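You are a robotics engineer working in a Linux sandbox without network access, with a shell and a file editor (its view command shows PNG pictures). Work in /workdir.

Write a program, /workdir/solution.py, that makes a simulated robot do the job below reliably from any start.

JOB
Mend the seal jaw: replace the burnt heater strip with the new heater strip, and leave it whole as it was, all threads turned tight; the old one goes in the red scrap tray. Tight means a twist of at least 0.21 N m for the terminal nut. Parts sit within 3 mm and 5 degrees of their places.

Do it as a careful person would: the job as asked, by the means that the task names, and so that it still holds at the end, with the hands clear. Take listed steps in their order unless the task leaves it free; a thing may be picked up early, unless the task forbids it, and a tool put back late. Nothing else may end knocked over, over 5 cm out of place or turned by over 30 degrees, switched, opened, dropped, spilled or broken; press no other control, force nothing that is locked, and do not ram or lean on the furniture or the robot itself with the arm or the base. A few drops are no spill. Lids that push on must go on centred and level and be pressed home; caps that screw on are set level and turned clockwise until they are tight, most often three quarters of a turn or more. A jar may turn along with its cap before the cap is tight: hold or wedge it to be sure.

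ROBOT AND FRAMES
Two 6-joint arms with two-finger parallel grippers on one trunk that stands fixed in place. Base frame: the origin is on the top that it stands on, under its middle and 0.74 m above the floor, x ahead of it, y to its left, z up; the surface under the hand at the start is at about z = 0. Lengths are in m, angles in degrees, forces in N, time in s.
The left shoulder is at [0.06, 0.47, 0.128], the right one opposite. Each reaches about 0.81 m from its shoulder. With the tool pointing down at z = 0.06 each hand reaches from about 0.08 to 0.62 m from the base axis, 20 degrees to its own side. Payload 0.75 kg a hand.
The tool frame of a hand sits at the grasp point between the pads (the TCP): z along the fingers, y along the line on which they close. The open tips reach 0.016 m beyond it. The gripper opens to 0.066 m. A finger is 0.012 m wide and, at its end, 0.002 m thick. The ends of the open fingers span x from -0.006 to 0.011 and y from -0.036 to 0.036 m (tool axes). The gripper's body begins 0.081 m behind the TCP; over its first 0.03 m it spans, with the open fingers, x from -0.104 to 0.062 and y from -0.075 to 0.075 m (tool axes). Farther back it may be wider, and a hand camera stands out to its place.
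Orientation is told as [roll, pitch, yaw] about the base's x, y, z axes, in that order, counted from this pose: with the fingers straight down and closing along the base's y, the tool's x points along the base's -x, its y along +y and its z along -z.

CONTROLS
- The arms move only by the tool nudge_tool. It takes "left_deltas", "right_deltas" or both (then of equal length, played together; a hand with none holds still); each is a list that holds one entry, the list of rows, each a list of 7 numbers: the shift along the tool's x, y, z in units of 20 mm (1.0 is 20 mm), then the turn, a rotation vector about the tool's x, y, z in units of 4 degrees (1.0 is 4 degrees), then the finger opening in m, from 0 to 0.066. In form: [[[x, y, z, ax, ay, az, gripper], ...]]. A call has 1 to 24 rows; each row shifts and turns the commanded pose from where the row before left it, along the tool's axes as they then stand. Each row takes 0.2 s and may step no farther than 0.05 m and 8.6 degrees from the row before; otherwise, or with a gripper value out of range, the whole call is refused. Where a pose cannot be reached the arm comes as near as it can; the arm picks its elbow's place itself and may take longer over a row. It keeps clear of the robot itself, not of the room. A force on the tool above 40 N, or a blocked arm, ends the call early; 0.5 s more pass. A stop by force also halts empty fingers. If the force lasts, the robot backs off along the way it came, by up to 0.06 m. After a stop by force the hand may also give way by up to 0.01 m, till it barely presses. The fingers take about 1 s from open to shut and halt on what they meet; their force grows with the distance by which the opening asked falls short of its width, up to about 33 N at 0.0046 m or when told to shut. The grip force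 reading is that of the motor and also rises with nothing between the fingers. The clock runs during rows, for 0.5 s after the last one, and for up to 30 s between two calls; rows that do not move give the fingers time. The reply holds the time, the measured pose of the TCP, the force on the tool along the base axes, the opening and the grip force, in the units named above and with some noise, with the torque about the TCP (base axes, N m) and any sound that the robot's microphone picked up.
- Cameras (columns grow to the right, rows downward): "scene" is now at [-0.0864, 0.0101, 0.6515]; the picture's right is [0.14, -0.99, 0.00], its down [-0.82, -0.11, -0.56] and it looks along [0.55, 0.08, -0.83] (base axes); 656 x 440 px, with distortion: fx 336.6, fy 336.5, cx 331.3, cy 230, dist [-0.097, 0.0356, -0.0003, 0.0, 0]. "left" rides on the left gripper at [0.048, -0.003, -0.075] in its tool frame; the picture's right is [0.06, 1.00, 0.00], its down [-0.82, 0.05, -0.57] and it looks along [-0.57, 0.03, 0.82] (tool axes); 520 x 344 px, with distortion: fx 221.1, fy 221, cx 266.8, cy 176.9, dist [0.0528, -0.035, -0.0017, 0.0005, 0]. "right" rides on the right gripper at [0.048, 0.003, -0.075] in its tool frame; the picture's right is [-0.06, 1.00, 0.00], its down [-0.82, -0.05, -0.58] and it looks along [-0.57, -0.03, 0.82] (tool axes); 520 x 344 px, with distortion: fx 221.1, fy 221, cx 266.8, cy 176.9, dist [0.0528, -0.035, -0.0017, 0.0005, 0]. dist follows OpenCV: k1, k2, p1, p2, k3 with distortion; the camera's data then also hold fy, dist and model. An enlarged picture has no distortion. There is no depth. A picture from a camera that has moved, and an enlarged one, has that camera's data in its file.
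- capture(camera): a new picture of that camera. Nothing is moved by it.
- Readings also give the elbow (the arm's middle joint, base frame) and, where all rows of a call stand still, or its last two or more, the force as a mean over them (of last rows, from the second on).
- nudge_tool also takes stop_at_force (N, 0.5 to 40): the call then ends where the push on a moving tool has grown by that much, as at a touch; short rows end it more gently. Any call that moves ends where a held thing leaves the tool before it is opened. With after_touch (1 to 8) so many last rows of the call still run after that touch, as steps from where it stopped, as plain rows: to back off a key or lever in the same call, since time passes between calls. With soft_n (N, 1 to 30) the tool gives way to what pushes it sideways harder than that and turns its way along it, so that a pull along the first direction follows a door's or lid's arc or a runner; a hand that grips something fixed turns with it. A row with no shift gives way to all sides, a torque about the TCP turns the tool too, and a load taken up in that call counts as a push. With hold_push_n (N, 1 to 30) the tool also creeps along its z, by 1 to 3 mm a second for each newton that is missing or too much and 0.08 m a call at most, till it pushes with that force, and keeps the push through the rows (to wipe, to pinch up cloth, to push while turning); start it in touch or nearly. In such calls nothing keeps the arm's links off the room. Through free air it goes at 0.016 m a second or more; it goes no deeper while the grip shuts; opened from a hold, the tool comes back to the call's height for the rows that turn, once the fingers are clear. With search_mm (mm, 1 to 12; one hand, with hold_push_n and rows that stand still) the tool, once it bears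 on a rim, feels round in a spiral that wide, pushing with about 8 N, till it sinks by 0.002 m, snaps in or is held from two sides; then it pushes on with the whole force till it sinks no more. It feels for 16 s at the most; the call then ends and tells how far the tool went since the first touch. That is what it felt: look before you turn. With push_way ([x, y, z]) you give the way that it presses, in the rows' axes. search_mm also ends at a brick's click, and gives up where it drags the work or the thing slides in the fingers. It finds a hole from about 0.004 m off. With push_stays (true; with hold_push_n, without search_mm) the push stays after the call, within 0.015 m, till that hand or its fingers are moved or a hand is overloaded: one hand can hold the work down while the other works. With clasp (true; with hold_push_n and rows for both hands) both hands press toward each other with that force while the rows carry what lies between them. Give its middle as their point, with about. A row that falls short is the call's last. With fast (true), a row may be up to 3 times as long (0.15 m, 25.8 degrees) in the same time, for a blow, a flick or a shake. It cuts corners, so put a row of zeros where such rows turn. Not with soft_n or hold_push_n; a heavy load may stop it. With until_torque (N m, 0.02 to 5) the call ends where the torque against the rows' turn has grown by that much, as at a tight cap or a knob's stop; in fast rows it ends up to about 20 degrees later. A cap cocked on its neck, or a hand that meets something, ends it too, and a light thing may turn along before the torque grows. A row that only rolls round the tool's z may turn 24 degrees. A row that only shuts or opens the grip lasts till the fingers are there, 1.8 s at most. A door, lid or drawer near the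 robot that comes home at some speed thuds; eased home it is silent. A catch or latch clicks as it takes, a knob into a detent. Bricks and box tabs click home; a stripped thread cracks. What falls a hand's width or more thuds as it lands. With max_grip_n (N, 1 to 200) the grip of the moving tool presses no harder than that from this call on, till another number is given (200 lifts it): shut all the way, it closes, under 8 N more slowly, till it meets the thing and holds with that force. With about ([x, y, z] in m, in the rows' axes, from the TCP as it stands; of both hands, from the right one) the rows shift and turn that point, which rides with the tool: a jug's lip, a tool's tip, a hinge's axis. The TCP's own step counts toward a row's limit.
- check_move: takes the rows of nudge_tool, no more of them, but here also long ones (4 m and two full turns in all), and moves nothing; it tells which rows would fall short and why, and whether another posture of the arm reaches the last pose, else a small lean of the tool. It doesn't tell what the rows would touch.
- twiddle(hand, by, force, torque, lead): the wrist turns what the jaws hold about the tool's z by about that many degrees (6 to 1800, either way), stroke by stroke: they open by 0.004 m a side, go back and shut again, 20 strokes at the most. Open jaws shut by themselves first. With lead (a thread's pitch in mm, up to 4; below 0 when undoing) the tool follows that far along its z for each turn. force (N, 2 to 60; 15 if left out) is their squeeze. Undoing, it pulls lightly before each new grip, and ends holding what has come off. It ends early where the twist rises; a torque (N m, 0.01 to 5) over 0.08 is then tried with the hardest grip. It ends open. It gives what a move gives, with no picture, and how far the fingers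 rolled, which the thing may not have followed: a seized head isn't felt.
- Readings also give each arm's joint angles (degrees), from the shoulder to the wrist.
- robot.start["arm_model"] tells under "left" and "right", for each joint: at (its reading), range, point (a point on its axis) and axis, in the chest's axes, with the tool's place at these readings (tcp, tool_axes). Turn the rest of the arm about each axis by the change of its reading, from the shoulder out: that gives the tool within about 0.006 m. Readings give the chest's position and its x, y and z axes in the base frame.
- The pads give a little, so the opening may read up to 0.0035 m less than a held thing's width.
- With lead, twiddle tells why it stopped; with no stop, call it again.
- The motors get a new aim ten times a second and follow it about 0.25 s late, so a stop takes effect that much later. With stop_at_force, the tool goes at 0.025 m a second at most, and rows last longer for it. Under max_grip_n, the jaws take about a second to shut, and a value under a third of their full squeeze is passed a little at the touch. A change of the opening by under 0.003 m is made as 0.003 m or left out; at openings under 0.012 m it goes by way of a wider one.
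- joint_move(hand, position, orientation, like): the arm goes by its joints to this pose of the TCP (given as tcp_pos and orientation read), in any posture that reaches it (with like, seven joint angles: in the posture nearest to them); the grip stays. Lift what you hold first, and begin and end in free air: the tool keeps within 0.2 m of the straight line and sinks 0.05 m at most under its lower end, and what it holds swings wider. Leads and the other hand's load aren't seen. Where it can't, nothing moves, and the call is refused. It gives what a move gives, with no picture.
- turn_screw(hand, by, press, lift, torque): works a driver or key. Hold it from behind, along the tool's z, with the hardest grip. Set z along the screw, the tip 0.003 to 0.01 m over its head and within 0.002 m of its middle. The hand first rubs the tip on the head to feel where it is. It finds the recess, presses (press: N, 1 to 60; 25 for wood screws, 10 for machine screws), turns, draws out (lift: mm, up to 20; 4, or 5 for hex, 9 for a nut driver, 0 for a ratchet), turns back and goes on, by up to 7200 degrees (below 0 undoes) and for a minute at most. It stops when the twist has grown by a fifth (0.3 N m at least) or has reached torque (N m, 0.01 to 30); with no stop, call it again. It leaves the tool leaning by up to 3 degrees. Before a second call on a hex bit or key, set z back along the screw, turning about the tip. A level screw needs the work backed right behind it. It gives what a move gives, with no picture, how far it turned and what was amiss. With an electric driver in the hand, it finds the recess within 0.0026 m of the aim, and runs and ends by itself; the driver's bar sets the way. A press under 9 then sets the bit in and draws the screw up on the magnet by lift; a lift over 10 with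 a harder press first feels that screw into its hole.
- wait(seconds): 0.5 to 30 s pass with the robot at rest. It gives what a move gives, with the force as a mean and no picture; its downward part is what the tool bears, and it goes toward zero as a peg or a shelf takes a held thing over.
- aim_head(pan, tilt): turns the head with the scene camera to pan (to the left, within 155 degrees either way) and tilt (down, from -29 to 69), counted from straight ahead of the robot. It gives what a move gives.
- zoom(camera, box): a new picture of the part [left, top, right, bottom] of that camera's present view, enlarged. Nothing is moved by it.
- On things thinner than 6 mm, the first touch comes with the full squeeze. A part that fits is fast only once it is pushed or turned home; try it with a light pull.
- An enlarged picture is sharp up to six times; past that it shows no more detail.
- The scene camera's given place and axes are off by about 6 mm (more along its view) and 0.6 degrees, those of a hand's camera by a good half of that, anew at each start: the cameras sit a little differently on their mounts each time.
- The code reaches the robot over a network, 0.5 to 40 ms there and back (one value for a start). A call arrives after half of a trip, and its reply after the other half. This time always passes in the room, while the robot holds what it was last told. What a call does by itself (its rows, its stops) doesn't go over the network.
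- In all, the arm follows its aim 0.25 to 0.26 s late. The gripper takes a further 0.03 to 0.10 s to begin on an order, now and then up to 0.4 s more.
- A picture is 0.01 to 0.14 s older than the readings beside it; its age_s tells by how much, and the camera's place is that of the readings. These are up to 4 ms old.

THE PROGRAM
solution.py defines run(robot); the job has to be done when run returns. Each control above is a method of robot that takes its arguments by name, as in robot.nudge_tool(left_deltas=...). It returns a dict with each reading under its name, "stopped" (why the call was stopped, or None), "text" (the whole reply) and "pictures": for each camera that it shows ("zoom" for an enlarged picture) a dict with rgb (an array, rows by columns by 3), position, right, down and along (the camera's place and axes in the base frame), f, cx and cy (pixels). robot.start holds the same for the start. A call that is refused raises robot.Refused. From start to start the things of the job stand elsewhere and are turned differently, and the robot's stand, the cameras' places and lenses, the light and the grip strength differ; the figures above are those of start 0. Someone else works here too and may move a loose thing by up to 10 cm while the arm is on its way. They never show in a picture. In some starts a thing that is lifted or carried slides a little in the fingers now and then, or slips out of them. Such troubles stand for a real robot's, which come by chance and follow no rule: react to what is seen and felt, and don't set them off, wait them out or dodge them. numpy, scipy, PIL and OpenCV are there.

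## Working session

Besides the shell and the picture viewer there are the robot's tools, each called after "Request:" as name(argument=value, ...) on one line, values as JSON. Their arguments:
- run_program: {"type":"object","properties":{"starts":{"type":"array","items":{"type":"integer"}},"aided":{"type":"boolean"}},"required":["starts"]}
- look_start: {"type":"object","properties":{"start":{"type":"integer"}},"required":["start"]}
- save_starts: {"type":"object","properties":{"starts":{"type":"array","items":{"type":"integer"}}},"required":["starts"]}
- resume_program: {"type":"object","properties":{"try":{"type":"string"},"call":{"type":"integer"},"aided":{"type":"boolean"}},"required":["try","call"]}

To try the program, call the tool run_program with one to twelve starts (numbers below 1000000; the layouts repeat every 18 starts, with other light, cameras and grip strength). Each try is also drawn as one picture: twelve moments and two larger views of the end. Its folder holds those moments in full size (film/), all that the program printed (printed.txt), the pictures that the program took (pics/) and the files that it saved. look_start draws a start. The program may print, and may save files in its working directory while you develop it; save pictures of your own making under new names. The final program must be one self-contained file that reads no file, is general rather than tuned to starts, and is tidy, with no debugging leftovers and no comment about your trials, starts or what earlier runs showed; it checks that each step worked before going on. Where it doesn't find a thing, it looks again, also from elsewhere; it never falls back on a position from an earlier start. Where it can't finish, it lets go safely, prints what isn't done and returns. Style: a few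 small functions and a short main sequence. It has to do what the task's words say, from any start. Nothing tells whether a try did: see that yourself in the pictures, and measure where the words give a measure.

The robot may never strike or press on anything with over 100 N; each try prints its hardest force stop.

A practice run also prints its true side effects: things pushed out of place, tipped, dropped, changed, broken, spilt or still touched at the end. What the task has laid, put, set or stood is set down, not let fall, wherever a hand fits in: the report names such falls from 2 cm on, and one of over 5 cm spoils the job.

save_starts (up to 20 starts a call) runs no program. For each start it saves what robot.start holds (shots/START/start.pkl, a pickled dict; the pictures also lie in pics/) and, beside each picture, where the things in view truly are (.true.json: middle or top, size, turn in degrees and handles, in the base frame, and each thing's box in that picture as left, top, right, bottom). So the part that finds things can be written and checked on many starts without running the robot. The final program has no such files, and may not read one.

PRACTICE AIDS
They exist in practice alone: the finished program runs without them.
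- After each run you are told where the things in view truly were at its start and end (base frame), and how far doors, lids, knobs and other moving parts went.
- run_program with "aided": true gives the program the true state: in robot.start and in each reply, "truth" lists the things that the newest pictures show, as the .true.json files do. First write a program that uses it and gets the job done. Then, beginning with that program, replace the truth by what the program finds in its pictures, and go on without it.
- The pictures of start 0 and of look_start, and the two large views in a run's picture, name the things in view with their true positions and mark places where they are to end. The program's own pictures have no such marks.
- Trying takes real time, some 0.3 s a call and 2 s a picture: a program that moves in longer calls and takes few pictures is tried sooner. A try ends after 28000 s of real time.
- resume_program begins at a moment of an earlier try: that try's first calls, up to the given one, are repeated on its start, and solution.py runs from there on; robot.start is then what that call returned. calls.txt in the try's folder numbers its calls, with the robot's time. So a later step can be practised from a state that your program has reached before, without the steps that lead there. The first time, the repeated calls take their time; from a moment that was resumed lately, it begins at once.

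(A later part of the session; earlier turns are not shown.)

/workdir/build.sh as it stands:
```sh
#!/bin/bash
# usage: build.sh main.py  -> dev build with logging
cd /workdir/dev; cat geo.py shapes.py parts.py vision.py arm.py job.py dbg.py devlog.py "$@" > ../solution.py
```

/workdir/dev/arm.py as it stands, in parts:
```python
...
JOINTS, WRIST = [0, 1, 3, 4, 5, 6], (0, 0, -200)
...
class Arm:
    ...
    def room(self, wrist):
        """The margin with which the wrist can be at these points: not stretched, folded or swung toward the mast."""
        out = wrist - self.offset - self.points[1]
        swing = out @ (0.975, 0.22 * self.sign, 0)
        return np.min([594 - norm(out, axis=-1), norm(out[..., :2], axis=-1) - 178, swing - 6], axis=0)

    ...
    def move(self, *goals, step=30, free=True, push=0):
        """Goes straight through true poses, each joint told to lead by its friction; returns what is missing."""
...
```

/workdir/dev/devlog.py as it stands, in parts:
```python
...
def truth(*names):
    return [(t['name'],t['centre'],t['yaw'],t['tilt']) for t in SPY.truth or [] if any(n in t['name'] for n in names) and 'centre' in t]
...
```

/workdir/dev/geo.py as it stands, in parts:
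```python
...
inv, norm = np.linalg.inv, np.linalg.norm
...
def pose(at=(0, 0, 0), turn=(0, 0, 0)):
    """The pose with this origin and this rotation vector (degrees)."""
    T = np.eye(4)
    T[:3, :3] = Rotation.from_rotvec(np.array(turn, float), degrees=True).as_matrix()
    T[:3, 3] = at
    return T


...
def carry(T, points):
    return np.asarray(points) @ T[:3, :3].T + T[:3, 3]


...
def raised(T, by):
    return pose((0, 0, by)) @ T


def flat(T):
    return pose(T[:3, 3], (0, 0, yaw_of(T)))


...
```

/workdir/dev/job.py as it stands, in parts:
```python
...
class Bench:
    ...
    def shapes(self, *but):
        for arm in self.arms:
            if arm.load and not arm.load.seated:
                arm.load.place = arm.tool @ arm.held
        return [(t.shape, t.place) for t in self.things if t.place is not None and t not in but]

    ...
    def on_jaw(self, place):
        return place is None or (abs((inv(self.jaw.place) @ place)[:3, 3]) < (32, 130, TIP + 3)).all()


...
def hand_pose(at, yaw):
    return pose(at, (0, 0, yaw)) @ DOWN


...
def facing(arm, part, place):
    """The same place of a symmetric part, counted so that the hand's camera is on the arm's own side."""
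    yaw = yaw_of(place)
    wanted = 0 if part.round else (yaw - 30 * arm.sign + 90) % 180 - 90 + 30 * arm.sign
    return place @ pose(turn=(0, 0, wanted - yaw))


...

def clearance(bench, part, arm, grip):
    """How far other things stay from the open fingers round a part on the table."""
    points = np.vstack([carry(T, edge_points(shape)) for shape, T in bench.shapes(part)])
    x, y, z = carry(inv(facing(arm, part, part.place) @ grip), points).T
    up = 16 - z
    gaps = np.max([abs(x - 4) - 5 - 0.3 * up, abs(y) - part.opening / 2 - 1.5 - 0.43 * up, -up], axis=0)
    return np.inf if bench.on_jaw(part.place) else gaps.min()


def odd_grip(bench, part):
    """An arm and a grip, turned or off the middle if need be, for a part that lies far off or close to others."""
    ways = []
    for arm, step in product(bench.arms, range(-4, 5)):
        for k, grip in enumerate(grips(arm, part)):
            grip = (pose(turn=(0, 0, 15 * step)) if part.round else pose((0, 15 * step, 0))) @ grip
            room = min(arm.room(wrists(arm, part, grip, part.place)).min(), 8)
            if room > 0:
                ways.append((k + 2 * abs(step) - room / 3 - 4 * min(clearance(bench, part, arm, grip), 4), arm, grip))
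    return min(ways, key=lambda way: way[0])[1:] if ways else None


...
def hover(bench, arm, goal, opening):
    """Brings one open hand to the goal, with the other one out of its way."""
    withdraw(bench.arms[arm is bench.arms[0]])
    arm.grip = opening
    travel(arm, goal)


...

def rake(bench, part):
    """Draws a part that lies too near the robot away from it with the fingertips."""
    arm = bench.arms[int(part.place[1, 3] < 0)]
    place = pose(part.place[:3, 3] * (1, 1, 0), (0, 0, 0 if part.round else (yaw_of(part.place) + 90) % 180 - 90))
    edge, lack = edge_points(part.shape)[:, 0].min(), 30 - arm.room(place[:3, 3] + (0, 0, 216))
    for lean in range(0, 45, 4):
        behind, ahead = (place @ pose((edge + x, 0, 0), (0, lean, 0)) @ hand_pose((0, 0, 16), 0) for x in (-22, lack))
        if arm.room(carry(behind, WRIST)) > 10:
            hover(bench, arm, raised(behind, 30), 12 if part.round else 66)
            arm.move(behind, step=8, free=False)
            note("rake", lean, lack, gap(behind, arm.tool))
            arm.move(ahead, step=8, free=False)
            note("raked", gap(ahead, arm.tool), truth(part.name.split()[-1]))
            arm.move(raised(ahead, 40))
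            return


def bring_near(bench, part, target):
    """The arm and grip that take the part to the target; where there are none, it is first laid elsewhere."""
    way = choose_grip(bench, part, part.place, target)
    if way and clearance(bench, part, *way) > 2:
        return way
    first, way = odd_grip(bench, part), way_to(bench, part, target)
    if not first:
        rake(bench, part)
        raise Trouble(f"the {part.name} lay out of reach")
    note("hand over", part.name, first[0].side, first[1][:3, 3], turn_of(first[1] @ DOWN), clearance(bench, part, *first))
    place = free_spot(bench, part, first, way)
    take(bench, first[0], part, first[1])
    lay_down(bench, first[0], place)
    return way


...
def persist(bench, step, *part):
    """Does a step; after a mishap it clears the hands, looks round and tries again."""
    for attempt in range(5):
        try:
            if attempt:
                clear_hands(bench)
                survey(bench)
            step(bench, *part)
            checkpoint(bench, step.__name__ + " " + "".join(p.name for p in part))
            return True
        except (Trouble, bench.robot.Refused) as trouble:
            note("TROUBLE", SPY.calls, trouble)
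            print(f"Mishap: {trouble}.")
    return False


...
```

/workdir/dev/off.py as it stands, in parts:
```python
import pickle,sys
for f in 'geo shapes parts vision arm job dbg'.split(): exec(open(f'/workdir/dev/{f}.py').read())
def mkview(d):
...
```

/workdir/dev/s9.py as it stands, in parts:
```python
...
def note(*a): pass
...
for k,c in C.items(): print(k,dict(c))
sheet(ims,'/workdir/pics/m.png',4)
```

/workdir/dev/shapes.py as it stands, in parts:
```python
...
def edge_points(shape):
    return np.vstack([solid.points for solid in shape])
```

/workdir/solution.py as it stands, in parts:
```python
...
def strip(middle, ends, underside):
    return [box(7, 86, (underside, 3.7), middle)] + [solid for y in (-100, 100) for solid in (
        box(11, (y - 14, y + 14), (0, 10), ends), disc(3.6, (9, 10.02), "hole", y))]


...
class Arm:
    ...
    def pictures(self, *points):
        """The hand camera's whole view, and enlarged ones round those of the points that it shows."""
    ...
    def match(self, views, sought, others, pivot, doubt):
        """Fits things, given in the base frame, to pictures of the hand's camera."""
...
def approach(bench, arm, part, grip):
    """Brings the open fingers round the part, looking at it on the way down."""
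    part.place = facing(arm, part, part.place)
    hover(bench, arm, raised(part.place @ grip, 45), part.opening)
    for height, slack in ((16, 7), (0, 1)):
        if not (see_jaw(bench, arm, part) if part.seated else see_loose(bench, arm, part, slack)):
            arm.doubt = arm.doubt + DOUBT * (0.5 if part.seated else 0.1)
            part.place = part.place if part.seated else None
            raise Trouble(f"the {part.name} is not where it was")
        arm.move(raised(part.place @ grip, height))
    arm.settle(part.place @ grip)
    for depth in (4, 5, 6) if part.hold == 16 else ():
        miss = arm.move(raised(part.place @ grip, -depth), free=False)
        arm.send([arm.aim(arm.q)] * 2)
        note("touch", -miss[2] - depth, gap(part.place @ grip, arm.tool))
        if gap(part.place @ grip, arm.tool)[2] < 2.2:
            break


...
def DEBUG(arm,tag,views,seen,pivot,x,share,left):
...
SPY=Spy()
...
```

```bash
cd /workdir; grep -vE "^  \[" runs/031_start28/notes.txt | cut -c1-330; grep -E "COVER" runs/031_start28/notes.txt | head -12 | cut -c1-140; tail -50 runs/031_start28/calls.txt | cut -c1-150 | head -5
```

```text
fetch cover right [ 0. -0. 90.]
TROUBLE 339 the cover is not where it was
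spot cover (array([  61.49, -174.86,    0.92]), np.float64(1.306022698029008))
rake 36 95.67145809335858 [ 0.76  0.26  1.74  0.26 -0.21 -0.25]
!! 353 ['time: 459.1', "right joints allow a turn about the tool's z of: [130.0, -220.0]", 'stops so far: 1, the hardest at 43 N', 'stopped in row 12 (right hand): the force on the tool passed its limit at 43 N (the readings are from after the stop); the commanded pose is now the measured one']
TROUBLE 354 the right arm was stopped on its way
spot cover (array([ 107.62, -173.36,    0.55]), np.float64(2.453602504951773))
hand over cover right [  0.   -20.47  28.7 ] [ 15.69 -15.69  89.  ] 79.36636963434948
shut cover 19.099999999999998 [-9.68  0.   33.55] [ 0.28 -0.19  0.01]
lift [ 0.6   1.31  0.37 -0.1   0.21 -0.26] 19.099999999999998
down cover [ 350. -365.    0.] -0.0 [-2.64 -0.   -4.93 -0.33  0.51  0.14] 19.099999999999998
TROUBLE 387 the cover is not seen where it was laid
fetch cover right [ 0. -0. 90.]
shut cover 19.099999999999998 [ 0.13  0.   27.87] [-0.   0.1 -0. ]
lift [ 0.   -0.41  0.1   0.1  -0.06  0.18] 19.099999999999998
held [ 0.2  -0.01 28.14] [-0.23 -0.22 90.1 ]
above [-0.38 -0.09  0.73  0.01  0.04  0.01]
   feel [ 0.12 -0.13 -2.57 -0.09  0.04  0.03]
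   feel [ 0.02 -0.32 -0.67  0.01 -0.06  0.03]
seated [-0.09 -0.25 -0.02  0.   -0.    0.03]
== 435 t=544.1 put_on cover [('seal cover', [0.25, -0.05, 0.047], -90.0, 0)]
  [339] t=433.8 COVER share 0.00 x [ 2.59  1.99  0.49  0.18 -0.03 -0.19] sd [0.69 3.37 2.01 1.48 1.53 0.73]
  [345] t=440.3 COVER share 0.97 x [-2.51 -0.86  0.92 -0.08  0.01  1.31] sd [0.32 0.48 1.4  0.46 0.49 0.14]
  [360] t=464.9 COVER share 0.23 x [21.52  0.78  0.47 -0.02  0.02  1.19] sd [0.75 0.71 2.59 0.49 0.5  0.26]
  [361] t=464.9 COVER share 0.96 x [-2.38 -1.36  0.55 -0.01 -0.02  2.45] sd [0.41 0.48 1.4  0.46 0.49 0.16]
  [370] t=480.3 COVER share 0.91 x [ 2.12 -0.51 -0.48 -0.32 -0.08 -0.29] sd [0.13 0.91 0.48 0.56 0.65 0.11]
  [374] t=482.3 COVER share 0.92 x [ 0.74 -0.25 -0.32 -0.17 -0.23 -0.18] sd [0.09 0.92 0.23 0.29 0.58 0.06]
  [381] t=492.4 COVER share 0.89 x [-0.25  0.37 -0.   -0.08 -0.03  0.46] sd [0.06 0.8  0.18 0.19 0.19 0.07]
  [381] t=492.4 COVER share 0.90 x [-0.24  1.09 -0.08 -0.21 -0.03  0.44] sd [0.07 1.35 0.22 0.26 0.19 0.07]
  [387] t=498.7 COVER share 0.73 x [ 2.94  0.92  2.67  0.75 -0.4  -0.43] sd [0.12 1.02 0.39 0.43 0.67 0.08]
  [393] t=505.4 COVER share 0.79 x [ 2.02 -4.55  0.95 -0.28  0.02 -0.34] sd [1.21 0.96 1.72 0.4  0.45 0.31]
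  [402] t=513.5 COVER share 0.93 x [ 1.08  0.39  0.91  1.31  0.04 -0.09] sd [0.14 0.72 0.53 0.64 0.82 0.1 ]
  [406] t=515.4 COVER share 0.89 x [ 0.    0.15  0.57  0.13 -0.05 -0.25] sd [0.12 0.76 0.35 0.43 0.71 0.08]
386 498.8 s zoom
387 498.8 s zoom
388 504.4 s nudge_tool
389 505.4 s aim_head
390 505.4 s capture
```

View /workdir/runs/031_start28/film.png

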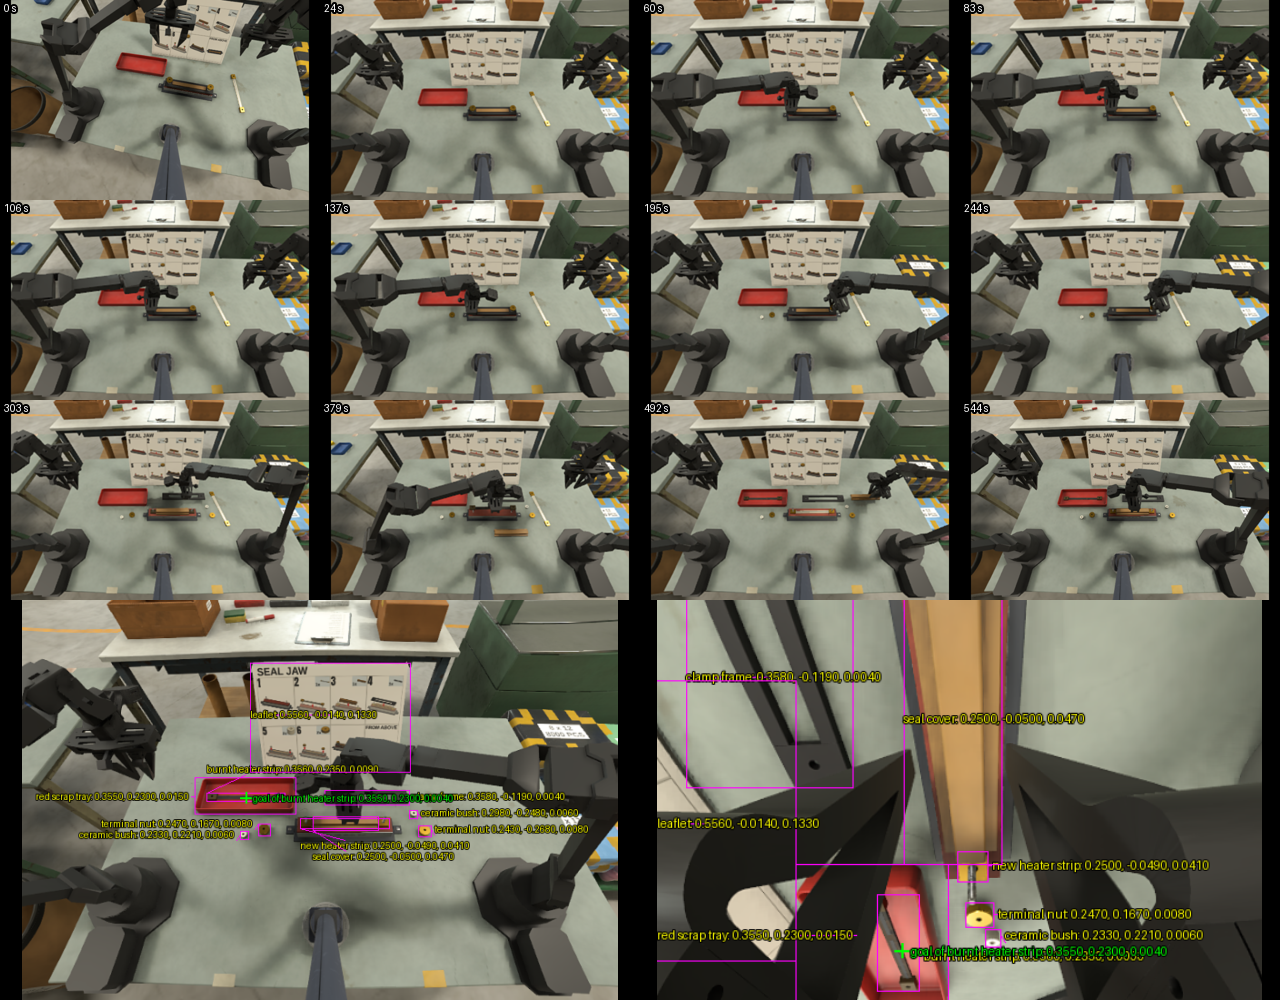

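```bash
cd /workdir/dev; python3 - <<'E'
s=open('job.py').read()
a=s.index("def clearance("); b=s.index("def odd_grip(")
s=s[:a]+'''def clearance(bench, part, arm, grip):
    """How far other things stay from the hand and its open fingers at a part on the table."""
    points = np.vstack([carry(T, edge_points(shape)) for shape, T in bench.shapes(part)])
    x, y, up = carry(inv(facing(arm, part, part.place) @ grip), points).T * [[1], [1], [-1]] + [[0], [0], [16]]
    tips = np.max([abs(x - 4) - 5 - 0.3 * up, abs(y) - part.opening / 2 - 1.5 - 0.43 * up, -up], axis=0)
    body = np.max([abs(x + 12) - 92, abs(y) - 75, 95 - up], axis=0)
    return np.inf if bench.on_jaw(part.place) else min(tips.min(), body.min())


'''+s[b:]
s=s.replace("    x, y, up = carry(inv(facing(arm, part, part.place) @ grip), points).T * [[1], [1], [-1]] + [[0], [0], [16]]\n","    x, y, z = carry(inv(facing(arm, part, part.place) @ grip), points).T\n    up = 16 - z\n")
a=s.index("def rake("); b=s.index("def bring_near(")
s=s[:a]+'''def rake(bench, part):
    """Draws a part that lies too near the robot away from it with the fingertips."""
    arm = bench.arms[int(part.place[1, 3] < 0)]
    place = facing(arm, part, flat(raised(part.place, -part.place[2, 3])))
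    edge, lack = edge_points(part.shape)[:, 0].min(), 12 - arm.room(place[:3, 3] + (0, 0, 216))
    for lean in range(8, 41, 4):
        behind, ahead = (pose((edge + x, 0, 0), (0, a, 0)) @ hand_pose((0, 0, 16), 0) for x, a in ((-22, lean), (lack, 8)))
        if arm.room(carry(place @ behind, WRIST)) > 10 and min(clearance(bench, part, arm, T) for T in (behind, ahead)) > 5:
            hover(bench, arm, raised(place @ behind, 30), 12 if part.round else 66)
            arm.move(place @ behind, place @ ahead, raised(place @ ahead, 40), step=8, free=False)
            note("raked", lean, lack, truth(part.name.split()[-1]))
            return


'''+s[b:]
s=s.replace("for attempt in range(5):","for attempt in range(7):")
open('job.py','w').write(s)
E
sed -i 's/print(open(.notes.txt.).read()\[-3000:\]); dump()/print("".join(l[:200] for l in open("notes.txt") if not l.startswith("  ["))); dump()/' e25.py; cat e25.py; cd ..; ./build.sh e25.py
```

```text
def run(robot):
    robot=SPY.setup(robot); bench=restore('/workdir/runs/030_start28/state335.pkl'); T=bench.T
    try:
        print(persist(bench,put_on,T['cover']))
    finally:
        print("".join(l[:200] for l in open("notes.txt") if not l.startswith("  ["))); dump()
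```

Request:
resume_program(try="030_start28", call=335, aided=true)

```text
start 28: the program ran to its end; ended at 538 s after 104 calls; force stops 0; side effects: none; picture: runs/032_start28/film.png
truly, at the start (base frame, m): new heater strip middle [0.294, -0.32, 0.005], turned 13.0 degrees; seal cover middle [0.25, -0.05, 0.047], turned -90.0 degrees; clamp frame middle [0.25, -0.05, 0.05], turned -90.0 degrees; ceramic bush middle [0.25, -0.15, 0.06], turned -90.0 degrees; terminal nut middle [0.25, 0.05, 0.073], turned -90.0 degrees; terminal nut middle [0.25, -0.15, 0.073], turned -90.0 degrees; red scrap tray top [0.36, 0.23, 0.004], turned -90.0 degrees; red scrap tray middle [0.36, 0.23, 0.015], turned -90.0 degrees; leaflet middle [0.556, -0.014, 0.133], turned -89.0 degrees
truly, at the end (base frame, m): new heater strip middle [0.249, -0.05, 0.041], turned 90.0 degrees; seal cover middle [0.25, -0.049, 0.047], turned -90.0 degrees; clamp frame middle [0.358, -0.119, 0.004], turned -90.0 degrees; ceramic bush middle [0.233, 0.221, 0.006], turned -90.0 degrees; ceramic bush middle [0.298, -0.248, 0.006], turned -90.0 degrees; terminal nut middle [0.247, 0.167, 0.008], turned -106.0 degrees; terminal nut middle [0.243, -0.268, 0.008], turned 41.0 degrees; burnt heater strip middle [0.356, 0.235, 0.009], turned -90.0 degrees; red scrap tray top [0.355, 0.23, 0.004], turned -90.0 degrees; leaflet middle [0.556, -0.014, 0.133], turned -89.0 degrees; red scrap tray middle [0.355, 0.23, 0.015], turned -90.0 degrees
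Mishap: the cover is not where it was.
Mishap: the cover lay out of reach.
True
fetch cover right [ 0. -0. 90.]
TROUBLE 339 the cover is not where it was
spot cover (array([  61.51, -174.91,    0.87]), np.float64(1.3144565086625892))
raked 36 77.64839391758153 [('seal cover', [0.143, -0.166, 0.011], -88.0, 0)]
TROUBLE 353 the cover lay out of reach
spot cover (array([ 139.65, -172.67,    0.68]), np.float64(1.7565194211714965))
fetch cover right [ 0. -0. 90.]
shut cover 19.099999999999998 [ 0.15  0.   28.28] [ 0.3 -0.1  0.1]
lift [ 0.37 -0.06 -0.62 -0.08  0.09  0.04] 19.099999999999998
held [-0.14  0.01 28.25] [ 0.13  0.13 90.12]
above [ 0.12 -0.45 -0.23 -0.23  0.05 -0.02]
   feel [ 0.52  0.31 -4.12 -0.23 -0.04  0.  ]
   feel [ 0.32  0.81 -0.51  0.27 -0.05  0.01]
seated [ 0.14  1.55  0.07  0.01 -0.    0.02]
fetch cover right [ 0. -0. 90.]
shut cover 19.099999999999998 [-0.1   0.   27.43] [ 0.  -0.   0.1]
lift [ 0.19  0.21  1.45  0.11 -0.07 -0.  ] 19.099999999999998
held [-0.1  -0.03 27.35] [-0.18 -0.18 90.12]
above [-0.59 -0.32 -0.08 -0.05  0.08  0.  ]
   feel [-0.3   0.04 -2.27 -0.05  0.09  0.12]
   feel [ 0.2   0.05 -0.76  0.15 -0.11 -0.17]
seated [ 0.13  0.53  0.08  0.02 -0.   -0.14]
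== 439 t=537.5 put_on cover [('seal cover', [0.25, -0.049, 0.047], -90.0, 0)]

cost {'nudge_tool': (38, 94, 105), 'capture': (17, 16, 0), 'zoom': (47, 45, 0), 'aim_head': (2, 1, 2)} real 188
```

```bash
cd /workdir; cat > dev/head.py <<'E'
"""Replaces the heater strip of the seal jaw.

Things are found by fitting their shapes to the head's and the hands' pictures. The jaw is taken apart onto
free spots of the table, the burnt strip goes into the scrap tray, and the stack is rebuilt on the new strip.
Lengths are in mm and angles in degrees, except where the robot is spoken to.
"""
E
cat > final.py <<'E'
import re,ast
parts=[open(f'/workdir/dev/{f}.py').read().strip('\n') for f in 'geo shapes parts vision arm job main'.split()]
s=open('/workdir/dev/head.py').read()+parts[0]+'\n\n\n'+parts[1]+'\n\n\n'+'\n\n\n'.join(parts[2:])+'\n'
out=[l for l in s.split('\n') if not re.match(r'\s*((note|DEBUG\w*|checkpoint)\(|t0 = arm\.tool|robot = SPY)',l)]
s='\n'.join(out)
s=s.replace('        miss = arm.move(raised(part.place @ grip, -depth)','        arm.move(raised(part.place @ grip, -depth)')
s=re.sub(r'\n{4,}','\n\n\n',s)
ast.parse(s); open('/workdir/solution.py','w').write(s); print(len(out),'lines; longest',max(map(len,out)))
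E
python3 final.py; python3 -m pyflakes solution.py 2>&1 | head; grep -nE "SPY|DEBUG|truth|[^.]note\(" solution.py
```

```text
1261 lines; longest 132
python3.13: No module named pyflakes
435:    def note(self, reply):
```

Request:
run_program(starts=[100,101,102,103,104,105])

```text
start 100: the program ran to its end; ended at 917 s after 616 calls; force stops 0; side effects: none; picture: runs/033_start100/film.png
truly, at the start (base frame, m): new heater strip middle [0.294, -0.32, 0.005], turned 13.0 degrees; seal cover middle [0.25, -0.05, 0.047], turned -90.0 degrees; clamp frame middle [0.25, -0.05, 0.05], turned -90.0 degrees; ceramic bush middle [0.25, 0.05, 0.06], turned -90.0 degrees; ceramic bush middle [0.25, -0.15, 0.06], turned -90.0 degrees; terminal nut middle [0.25, 0.05, 0.073], turned -90.0 degrees; terminal nut middle [0.25, -0.15, 0.073], turned -90.0 degrees; red scrap tray top [0.36, 0.23, 0.004], turned -90.0 degrees; leaflet middle [0.556, -0.014, 0.133], turned -89.0 degrees; red scrap tray middle [0.36, 0.23, 0.015], turned -90.0 degrees
truly, at the end (base frame, m): seal cover middle [0.25, -0.05, 0.047], turned -90.0 degrees; clamp frame middle [0.25, -0.051, 0.05], turned -90.0 degrees; ceramic bush middle [0.25, 0.051, 0.06], turned -90.0 degrees; ceramic bush middle [0.25, -0.151, 0.06], turned -90.0 degrees; terminal nut middle [0.25, 0.05, 0.073], turned 42.0 degrees; terminal nut middle [0.25, -0.15, 0.073], turned 11.0 degrees; burnt heater strip middle [0.356, 0.226, 0.009], turned -90.0 degrees; red scrap tray top [0.353, 0.23, 0.004], turned -90.0 degrees; red scrap tray middle [0.353, 0.23, 0.015], turned -90.0 degrees
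Mishap: the cover is not in the fingers.
right nut: 0.38 N m
left nut: 0.41 N m
The seal jaw is mended.

start 101: the program ran to its end; ended at 849 s after 584 calls; force stops 0; side effects: none; picture: runs/033_start101/film.png
truly, at the start (base frame, m): new heater strip middle [0.424, -0.29, 0.005], turned -125.0 degrees; seal cover middle [0.25, 0.05, 0.047], turned -90.0 degrees; clamp frame middle [0.25, 0.05, 0.05], turned -90.0 degrees; ceramic bush middle [0.25, -0.05, 0.06], turned -90.0 degrees; terminal nut middle [0.25, 0.15, 0.073], turned -90.0 degrees; terminal nut middle [0.25, -0.05, 0.073], turned -90.0 degrees; red scrap tray top [0.36, 0.33, 0.004], turned -90.0 degrees; leaflet middle [0.574, 0.102, 0.133], turned -91.0 degrees; red scrap tray middle [0.36, 0.33, 0.015], turned -90.0 degrees
truly, at the end (base frame, m): new heater strip middle [0.25, 0.05, 0.041], turned -90.0 degrees; seal cover middle [0.25, 0.05, 0.047], turned -90.0 degrees; clamp frame middle [0.25, 0.049, 0.05], turned -90.0 degrees; ceramic bush middle [0.25, 0.15, 0.06], turned -90.0 degrees; ceramic bush middle [0.25, -0.051, 0.06], turned -91.0 degrees; terminal nut middle [0.25, 0.15, 0.073], turned 33.0 degrees; terminal nut middle [0.25, -0.05, 0.073], turned 14.0 degrees; burnt heater strip middle [0.356, 0.334, 0.009], turned -89.0 degrees; red scrap tray top [0.353, 0.33, 0.004], turned -89.0 degrees; red scrap tray middle [0.353, 0.33, 0.015], turned -89.0 degrees; leaflet middle [0.574, 0.102, 0.133], turned -91.0 degrees
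right nut: 0.47 N m
left nut: 0.49 N m
The seal jaw is mended.

start 102: the program ran to its end; ended at 831 s after 549 calls; force stops 0; side effects: none; picture: runs/033_start102/film.png
truly, at the start (base frame, m): new heater strip middle [0.347, -0.301, 0.005], turned -135.0 degrees; seal cover middle [0.2, 0.05, 0.047], turned -90.0 degrees; clamp frame middle [0.2, 0.05, 0.05], turned -90.0 degrees; terminal nut middle [0.2, 0.15, 0.073], turned -90.0 degrees; terminal nut middle [0.2, -0.05, 0.073], turned -90.0 degrees; red scrap tray top [0.31, 0.33, 0.004], turned -90.0 degrees; red scrap tray middle [0.31, 0.33, 0.015], turned -90.0 degrees; leaflet middle [0.556, 0.068, 0.133], turned -91.0 degrees
truly, at the end (base frame, m): new heater strip middle [0.199, 0.05, 0.041], turned -90.0 degrees; seal cover middle [0.2, 0.05, 0.047], turned -90.0 degrees; clamp frame middle [0.2, 0.051, 0.05], turned -90.0 degrees; ceramic bush middle [0.2, 0.151, 0.06], turned -90.0 degrees; terminal nut middle [0.2, 0.15, 0.073], turned 32.0 degrees; terminal nut middle [0.2, -0.05, 0.073], turned 13.0 degrees; burnt heater strip middle [0.306, 0.327, 0.009], turned -90.0 degrees; red scrap tray top [0.303, 0.33, 0.004], turned -90.0 degrees; red scrap tray middle [0.303, 0.33, 0.015], turned -90.0 degrees; leaflet middle [0.556, 0.068, 0.133], turned -91.0 degrees
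right nut: 0.39 N m
left nut: 0.42 N m
The seal jaw is mended.

start 103: the program ran to its end; ended at 340 s after 211 calls; force stops 0; side effects: sj cover is still touched; picture: runs/033_start103/film.png
truly, at the start (base frame, m): new heater strip middle [0.204, -0.191, 0.005], turned -114.0 degrees; seal cover middle [0.3, -0.1, 0.047], turned -90.0 degrees; clamp frame middle [0.3, -0.1, 0.05], turned -90.0 degrees; ceramic bush middle [0.3, 0.0, 0.06], turned -90.0 degrees; ceramic bush middle [0.3, -0.2, 0.06], turned -90.0 degrees; terminal nut middle [0.3, 0.0, 0.073], turned -90.0 degrees; terminal nut middle [0.3, -0.2, 0.073], turned -90.0 degrees; red scrap tray top [0.41, 0.18, 0.004], turned -90.0 degrees; leaflet middle [0.572, -0.205, 0.133], turned -83.0 degrees; red scrap tray middle [0.41, 0.18, 0.015], turned -90.0 degrees
truly, at the end (base frame, m): new heater strip middle [0.204, -0.191, 0.005], turned -114.0 degrees; seal cover middle [0.297, -0.101, 0.105], turned -91.0 degrees; clamp frame middle [0.367, -0.418, 0.004], turned -119.0 degrees; ceramic bush middle [0.387, -0.201, 0.006], turned -90.0 degrees; ceramic bush middle [0.358, -0.297, 0.006], turned -90.0 degrees; terminal nut middle [0.392, -0.142, 0.008], turned 38.0 degrees; terminal nut middle [0.302, -0.316, 0.008], turned 37.0 degrees; burnt heater strip middle [0.299, -0.1, 0.041], turned -90.0 degrees; red scrap tray top [0.41, 0.18, 0.004], turned -90.0 degrees; leaflet middle [0.572, -0.205, 0.133], turned -83.0 degrees; red scrap tray middle [0.41, 0.18, 0.015], turned -90.0 degrees
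Mishap: there is no room to lay down the cover.
Mishap: there is no room to lay down the cover.
Mishap: there is no room to lay down the cover.
Mishap: there is no room to lay down the cover.
Mishap: there is no room to lay down the cover.
Mishap: there is no room to lay down the cover.
Mishap: there is no room to lay down the cover.
Mishap: there is no room to lay down the cover.
Mishap: there is no room to lay down the cover.
Mishap: there is no room to lay down the cover.
Mishap: there is no room to lay down the cover.
Mishap: there is no room to lay down the cover.
Mishap: there is no room to lay down the cover.
Mishap: there is no room to lay down the cover.
Not done: take off the cover; put the burnt strip in the scrap tray; put on the new strip; put on the cover; put on the frame; put on the right bush; put on the left bush; put on the right nut; put on the left nut; check that the burnt strip is still in the tray

start 104: the program ran to its end; ended at 890 s after 583 calls; force stops 0; side effects: none; picture: runs/033_start104/film.png
truly, at the start (base frame, m): new heater strip middle [0.183, -0.285, 0.005], turned -3.0 degrees; seal cover middle [0.2, 0.0, 0.047], turned -90.0 degrees; clamp frame middle [0.2, 0.0, 0.05], turned -90.0 degrees; terminal nut middle [0.2, 0.1, 0.073], turned -90.0 degrees; terminal nut middle [0.2, -0.1, 0.073], turned -90.0 degrees; red scrap tray top [0.31, 0.28, 0.004], turned -90.0 degrees; leaflet middle [0.541, 0.066, 0.133], turned -85.0 degrees; red scrap tray middle [0.31, 0.28, 0.015], turned -90.0 degrees
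truly, at the end (base frame, m): seal cover middle [0.2, -0.001, 0.047], turned -90.0 degrees; clamp frame middle [0.2, 0.0, 0.05], turned -90.0 degrees; ceramic bush middle [0.2, 0.1, 0.06], turned -90.0 degrees; ceramic bush middle [0.2, -0.101, 0.06], turned -91.0 degrees; terminal nut middle [0.2, 0.1, 0.073], turned 17.0 degrees; terminal nut middle [0.2, -0.1, 0.073], turned 10.0 degrees; burnt heater strip middle [0.311, 0.286, 0.009], turned -90.0 degrees; red scrap tray top [0.31, 0.28, 0.004], turned -90.0 degrees; red scrap tray middle [0.31, 0.28, 0.015], turned -90.0 degrees; leaflet middle [0.541, 0.066, 0.133], turned -85.0 degrees
right nut: 0.44 N m
left nut: 0.55 N m
The seal jaw is mended.

start 105: the program ran to its end; ended at 857 s after 591 calls; force stops 0; side effects: none; picture: runs/033_start105/film.png
truly, at the start (base frame, m): new heater strip middle [0.315, -0.289, 0.005], turned 125.0 degrees; seal cover middle [0.3, -0.05, 0.047], turned -90.0 degrees; clamp frame middle [0.3, -0.05, 0.05], turned -90.0 degrees; ceramic bush middle [0.3, 0.05, 0.06], turned -90.0 degrees; ceramic bush middle [0.3, -0.15, 0.06], turned -90.0 degrees; terminal nut middle [0.3, 0.05, 0.073], turned -90.0 degrees; terminal nut middle [0.3, -0.15, 0.073], turned -90.0 degrees; red scrap tray top [0.41, 0.23, 0.004], turned -90.0 degrees; red scrap tray middle [0.41, 0.23, 0.015], turned -90.0 degrees; leaflet middle [0.618, 0.029, 0.133], turned -88.0 degrees
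truly, at the end (base frame, m): seal cover middle [0.3, -0.05, 0.047], turned -90.0 degrees; clamp frame middle [0.299, -0.05, 0.05], turned -90.0 degrees; ceramic bush middle [0.3, 0.05, 0.06], turned -90.0 degrees; ceramic bush middle [0.3, -0.15, 0.06], turned -90.0 degrees; terminal nut middle [0.3, 0.05, 0.073], turned 35.0 degrees; terminal nut middle [0.3, -0.15, 0.073], turned 12.0 degrees; burnt heater strip middle [0.41, 0.237, 0.009], turned -90.0 degrees; red scrap tray top [0.41, 0.23, 0.004], turned -90.0 degrees; red scrap tray middle [0.41, 0.23, 0.015], turned -90.0 degrees
right nut: 0.40 N m
left nut: 0.37 N m
The seal jaw is mended.
```

```bash
cd /workdir; ls runs/033_start103/film runs/033_start102/film; ls runs/033_start103/pics | grep scene | head -20; grep -h "red scrap tray middle" -c runs/030_start*/printed.txt | head -3; for r in runs/030_start*; do echo -n "$r "; grep -h "^down burnt" $r/notes.txt | cut -c1-100; done
```

```text
runs/033_start102/film:
00_0s.png
01_28s.png
02_65s.png
03_99s.png
04_142s.png
05_198s.png
06_278s.png
07_386s.png
08_541s.png
09_636s.png
10_748s.png
11_831s.png

runs/033_start103/film:
00_0s.png
01_20s.png
02_34s.png
03_57s.png
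04_79s.png
05_101s.png
06_122s.png
07_154s.png
08_196s.png
09_245s.png
10_290s.png
11_340s.png
000_scene.json
000_scene.png
014_scene.json
014_scene.png
018_scene.json
018_scene.png
0
0
0
runs/030_start18 down burnt strip [252.23 331.95   4.  ] -0.06279618019837585 [-0.37  0.6  -0.64 -0.1   0.08  0.24] 1
runs/030_start19 down burnt strip [321.71 186.74   4.  ] 0.18412725712364164 [ 0.08  1.74 -3.68  0.21  0.21 -0.15] 13
runs/030_start20 down burnt strip [418.14 329.01   4.  ] -0.20801306564928979 [-0.45  0.34 -1.29  0.13  0.28  0.11] 1
runs/030_start23 down burnt strip [360.07 328.59   4.  ] -0.2456307446711321 [ 0.95 -0.43 -1.01  0.07  0.18 -0.2 ] 13
runs/030_start25 down burnt strip [393.11 288.56   4.  ] 0.15127990151924564 [ 0.24  0.3   0.07 -0.05 -0.06 -0.17] 13
runs/030_start26 down burnt strip [361.66 237.98   4.  ] 0.06312632979020805 [-0.61  0.52  0.13 -0.09 -0.18 -0.08] 13
runs/030_start27 down burnt strip [401.47 179.11   4.  ] 0.36016739458420943 [-0.23 -0.32 -2.14 -0.11  0.37  0.2 ] 13
runs/030_start28 down burnt strip [355.36 228.21   4.  ] -0.041310532537039535 [-0.35 -0.34 -0.28 -0.01  0.05 -0.29] 
runs/030_start29 down burnt strip [361.17 322.62   4.  ] 0.5293626619431606 [-0.27  0.26 -0.33  0.06 -0.04 -0.2 ] 13.
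runs/030_start31 down burnt strip [409.35 188.41   4.  ] 0.7171571656062526 [-0.01 -0.23 -0.34  0.1   0.36  0.01] 13.
runs/030_start32 down burnt strip [299.36 288.94   4.  ] 0.17494454746216093 [ 0.93 -0.4   0.23 -0.03 -0.13  0.15] 13
runs/030_start35 down burnt strip [356.47 185.96   4.  ] 0.836823336098405 [-0.64  0.45 -0.8  -0.01  0.08 -0.09] 13.2
```

View /workdir/runs/033_start103/film.png

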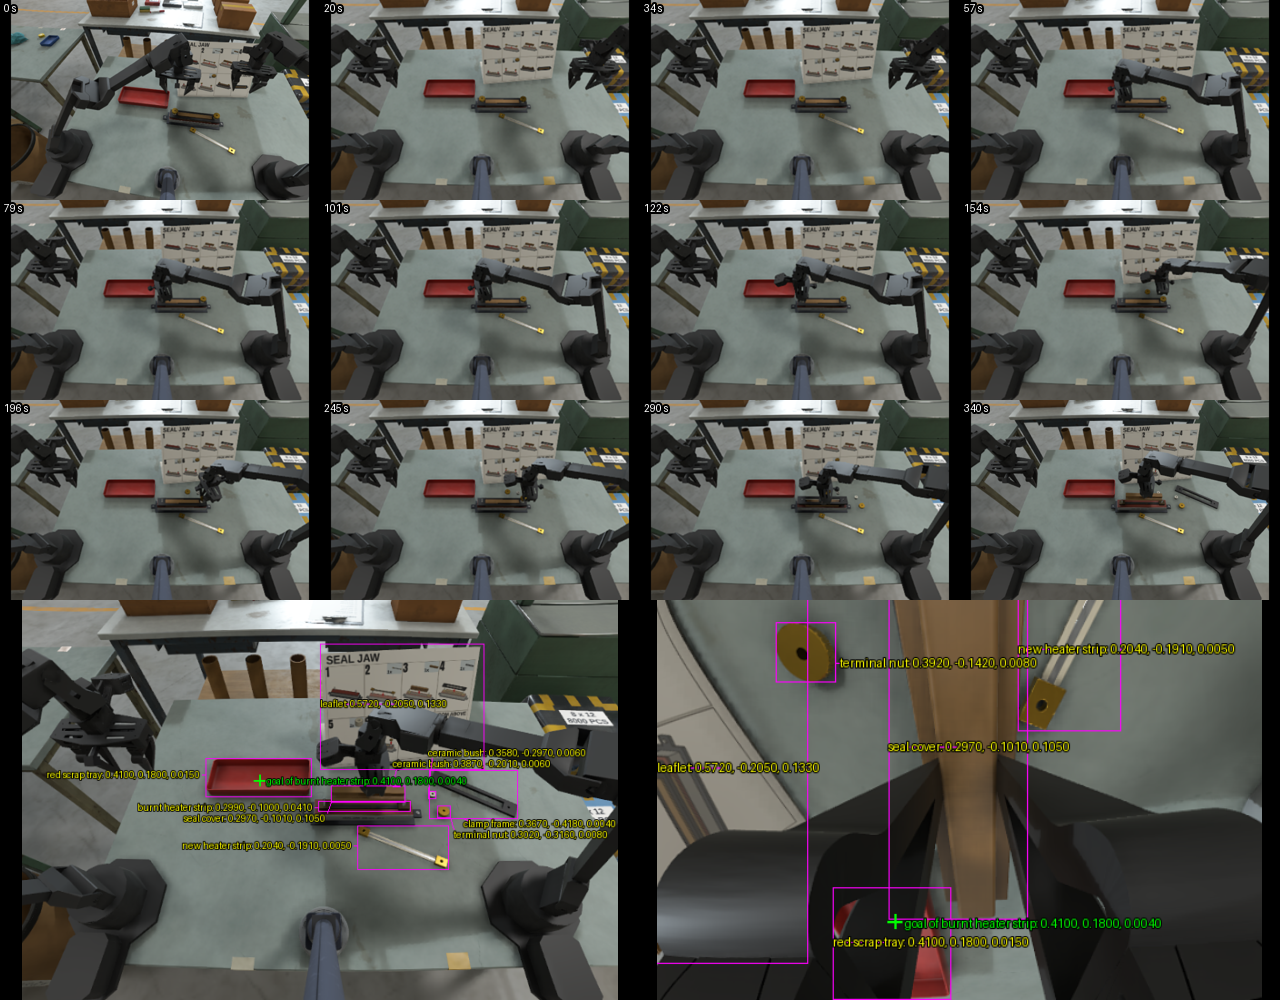

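View /workdir/runs/033_start102/film.png

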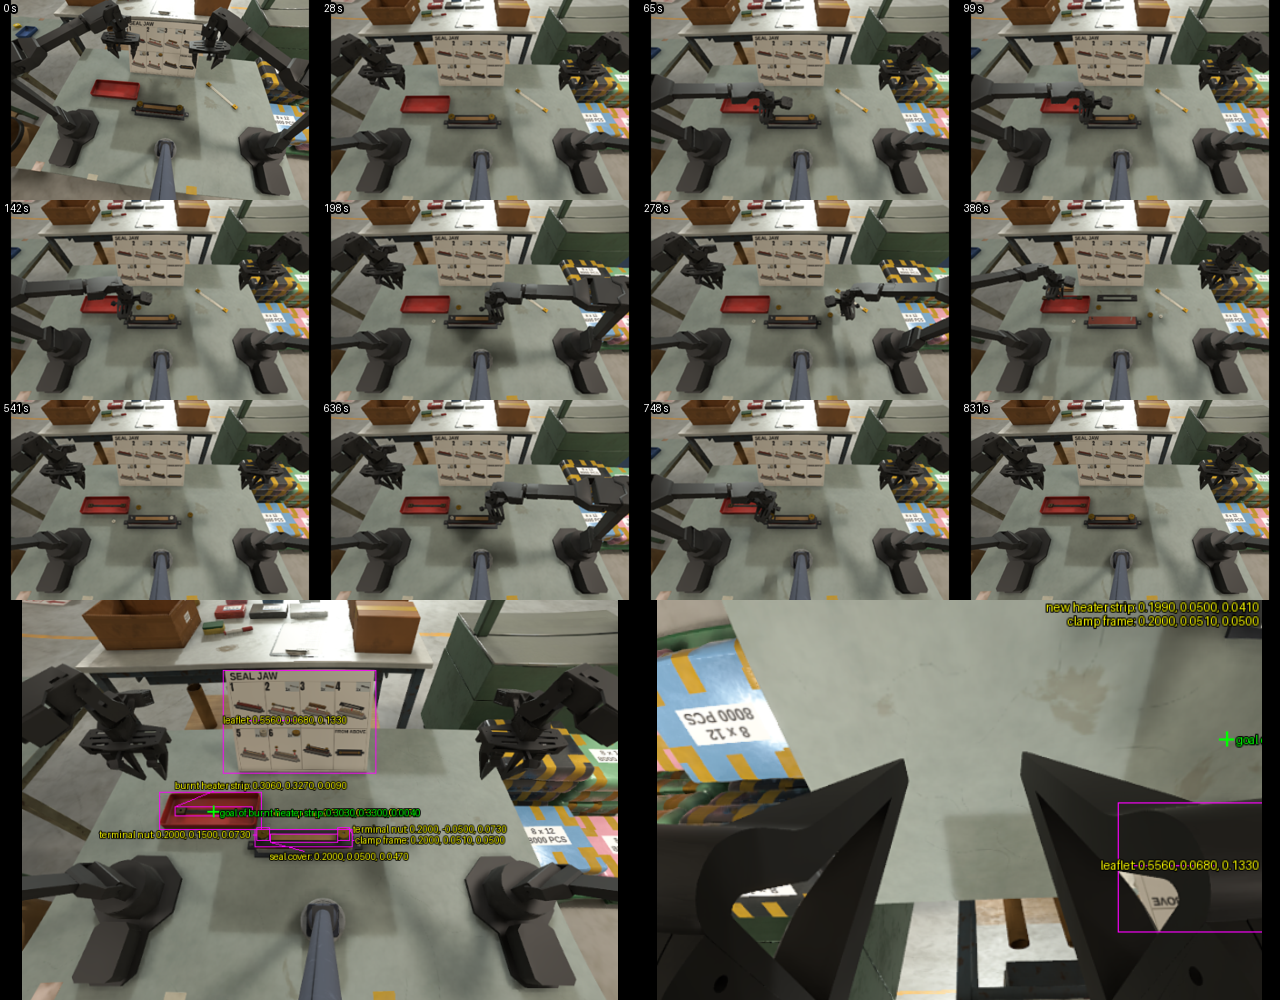

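```bash
cd /workdir; ls runs/030_start28 | grep -v "^fit" | head -30; ls runs/030_start28/pics | sed 's/^[0-9]*_//' | sort | uniq -c; grep -n "TRAY" runs/030_start28/notes.txt | cut -c1-130;  grep -n "TRAY" runs/030_start29/notes.txt | cut -c1-130; ls runs/033_start100/pics | grep -c .; ls runs/033_start100/pics | grep scene.png
```

```text
calls.txt
film
film.png
log.pkl
notes.txt
pics
printed.txt
solution.py
state10.pkl
state134.pkl
state152.pkl
state17.pkl
state193.pkl
state215.pkl
state296.pkl
state335.pkl
state380.pkl
state67.pkl
state84.pkl
     28 left.json
     28 left.png
     31 right.json
     31 right.png
      7 scene.json
      7 scene.png
    131 zoom.json
    131 zoom.png
6:  [16] t=17.2 TRAY share 0.95 x [-3.76 -4.15 -0.27 -0.55 -0.6  -0.08] sd [0.62 0.29 0.86 0.3  0.3  0.21]
164:  [286] t=384.7 TRAY share 1.00 x [-1.17  6.3   4.72 -0.09 -0.18  0.11] sd [0.19 2.15 0.28 0.57 1.05 0.28]
193:  [343] t=440.4 TRAY share 0.84 x [-3.66 -6.53  2.42  0.09  0.16  0.36] sd [0.64 0.27 0.87 0.29 0.29 0.2 ]
203:  [353] t=447.9 TRAY share 0.88 x [-1.29 -6.41 -0.84 -0.39 -0.39  0.05] sd [0.6  0.29 0.84 0.3  0.3  0.21]
212:  [363] t=451.1 TRAY share 0.86 x [-3.69 -6.53  2.46  0.08  0.13  0.35] sd [0.64 0.27 0.86 0.29 0.29 0.2 ]
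221:  [373] t=454.3 TRAY share 0.86 x [-3.67 -6.53  2.44  0.09  0.14  0.38] sd [0.64 0.27 0.87 0.29 0.3  0.2 ]
6:  [16] t=17.6 TRAY share 0.92 x [-4.57 -4.17  2.    0.29  0.15  0.39] sd [0.74 0.47 1.   0.25 0.28 0.18]
143:  [262] t=370.5 TRAY share 1.00 x [ 0.83  2.6   4.69  0.6  -0.6   0.14] sd [0.3  3.03 0.42 0.78 1.54 0.41]
297:  [565] t=818.1 TRAY share 0.90 x [ 1.17 -2.67  1.64  0.35  0.3   0.04] sd [0.74 0.47 1.   0.25 0.28 0.18]
528
000_scene.png
014_scene.png
018_scene.png
248_scene.png
263_scene.png
271_scene.png
666_scene.png
```

```bash
cd /workdir; python3 - <<'E'
import cv2,numpy as np,glob
ims=[]
for f in sorted(glob.glob('runs/033_start100/film/*.png'))[1:]:
    im=cv2.imread(f); h,w=im.shape[:2]
    red=((im[...,2].astype(int)-im[...,1]>60)&(im[...,2]>90)&(im[...,1]<70)); red[:, int(w*0.44):]=0
    ys,xs=np.nonzero(red); print(f.split('/')[-1],im.shape,len(xs),xs.min(),xs.max(),ys.min(),ys.max())
    c=cv2.resize(im[int(h*.3):int(h*.7),int(w*.15):int(w*.6)],None,fx=1.6,fy=1.6); cv2.putText(c,f.split('/')[-1],(4,16),0,.6,(0,255,255),2); ims.append(c)
ims.append(ims[0]*0)
cv2.imwrite('pics/m.png',np.vstack([np.hstack(ims[k:k+3]) for k in range(0,12,3)]))
E
```

```text
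01_31s.png (400, 640, 3) 2545 177 280 167 200
02_72s.png (400, 640, 3) 2235 177 280 167 200
03_120s.png (400, 640, 3) 2209 177 277 167 200
04_173s.png (400, 640, 3) 2538 177 280 167 200
05_246s.png (400, 640, 3) 2544 177 280 167 200
06_342s.png (400, 640, 3) 2539 177 280 167 200
07_446s.png (400, 640, 3) 1218 24 187 7 280
08_592s.png (400, 640, 3) 2657 23 187 7 298
09_734s.png (400, 640, 3) 2660 22 187 7 298
10_860s.png (400, 640, 3) 2285 24 180 7 298
11_917s.png (400, 640, 3) 1856 176 280 134 202
```

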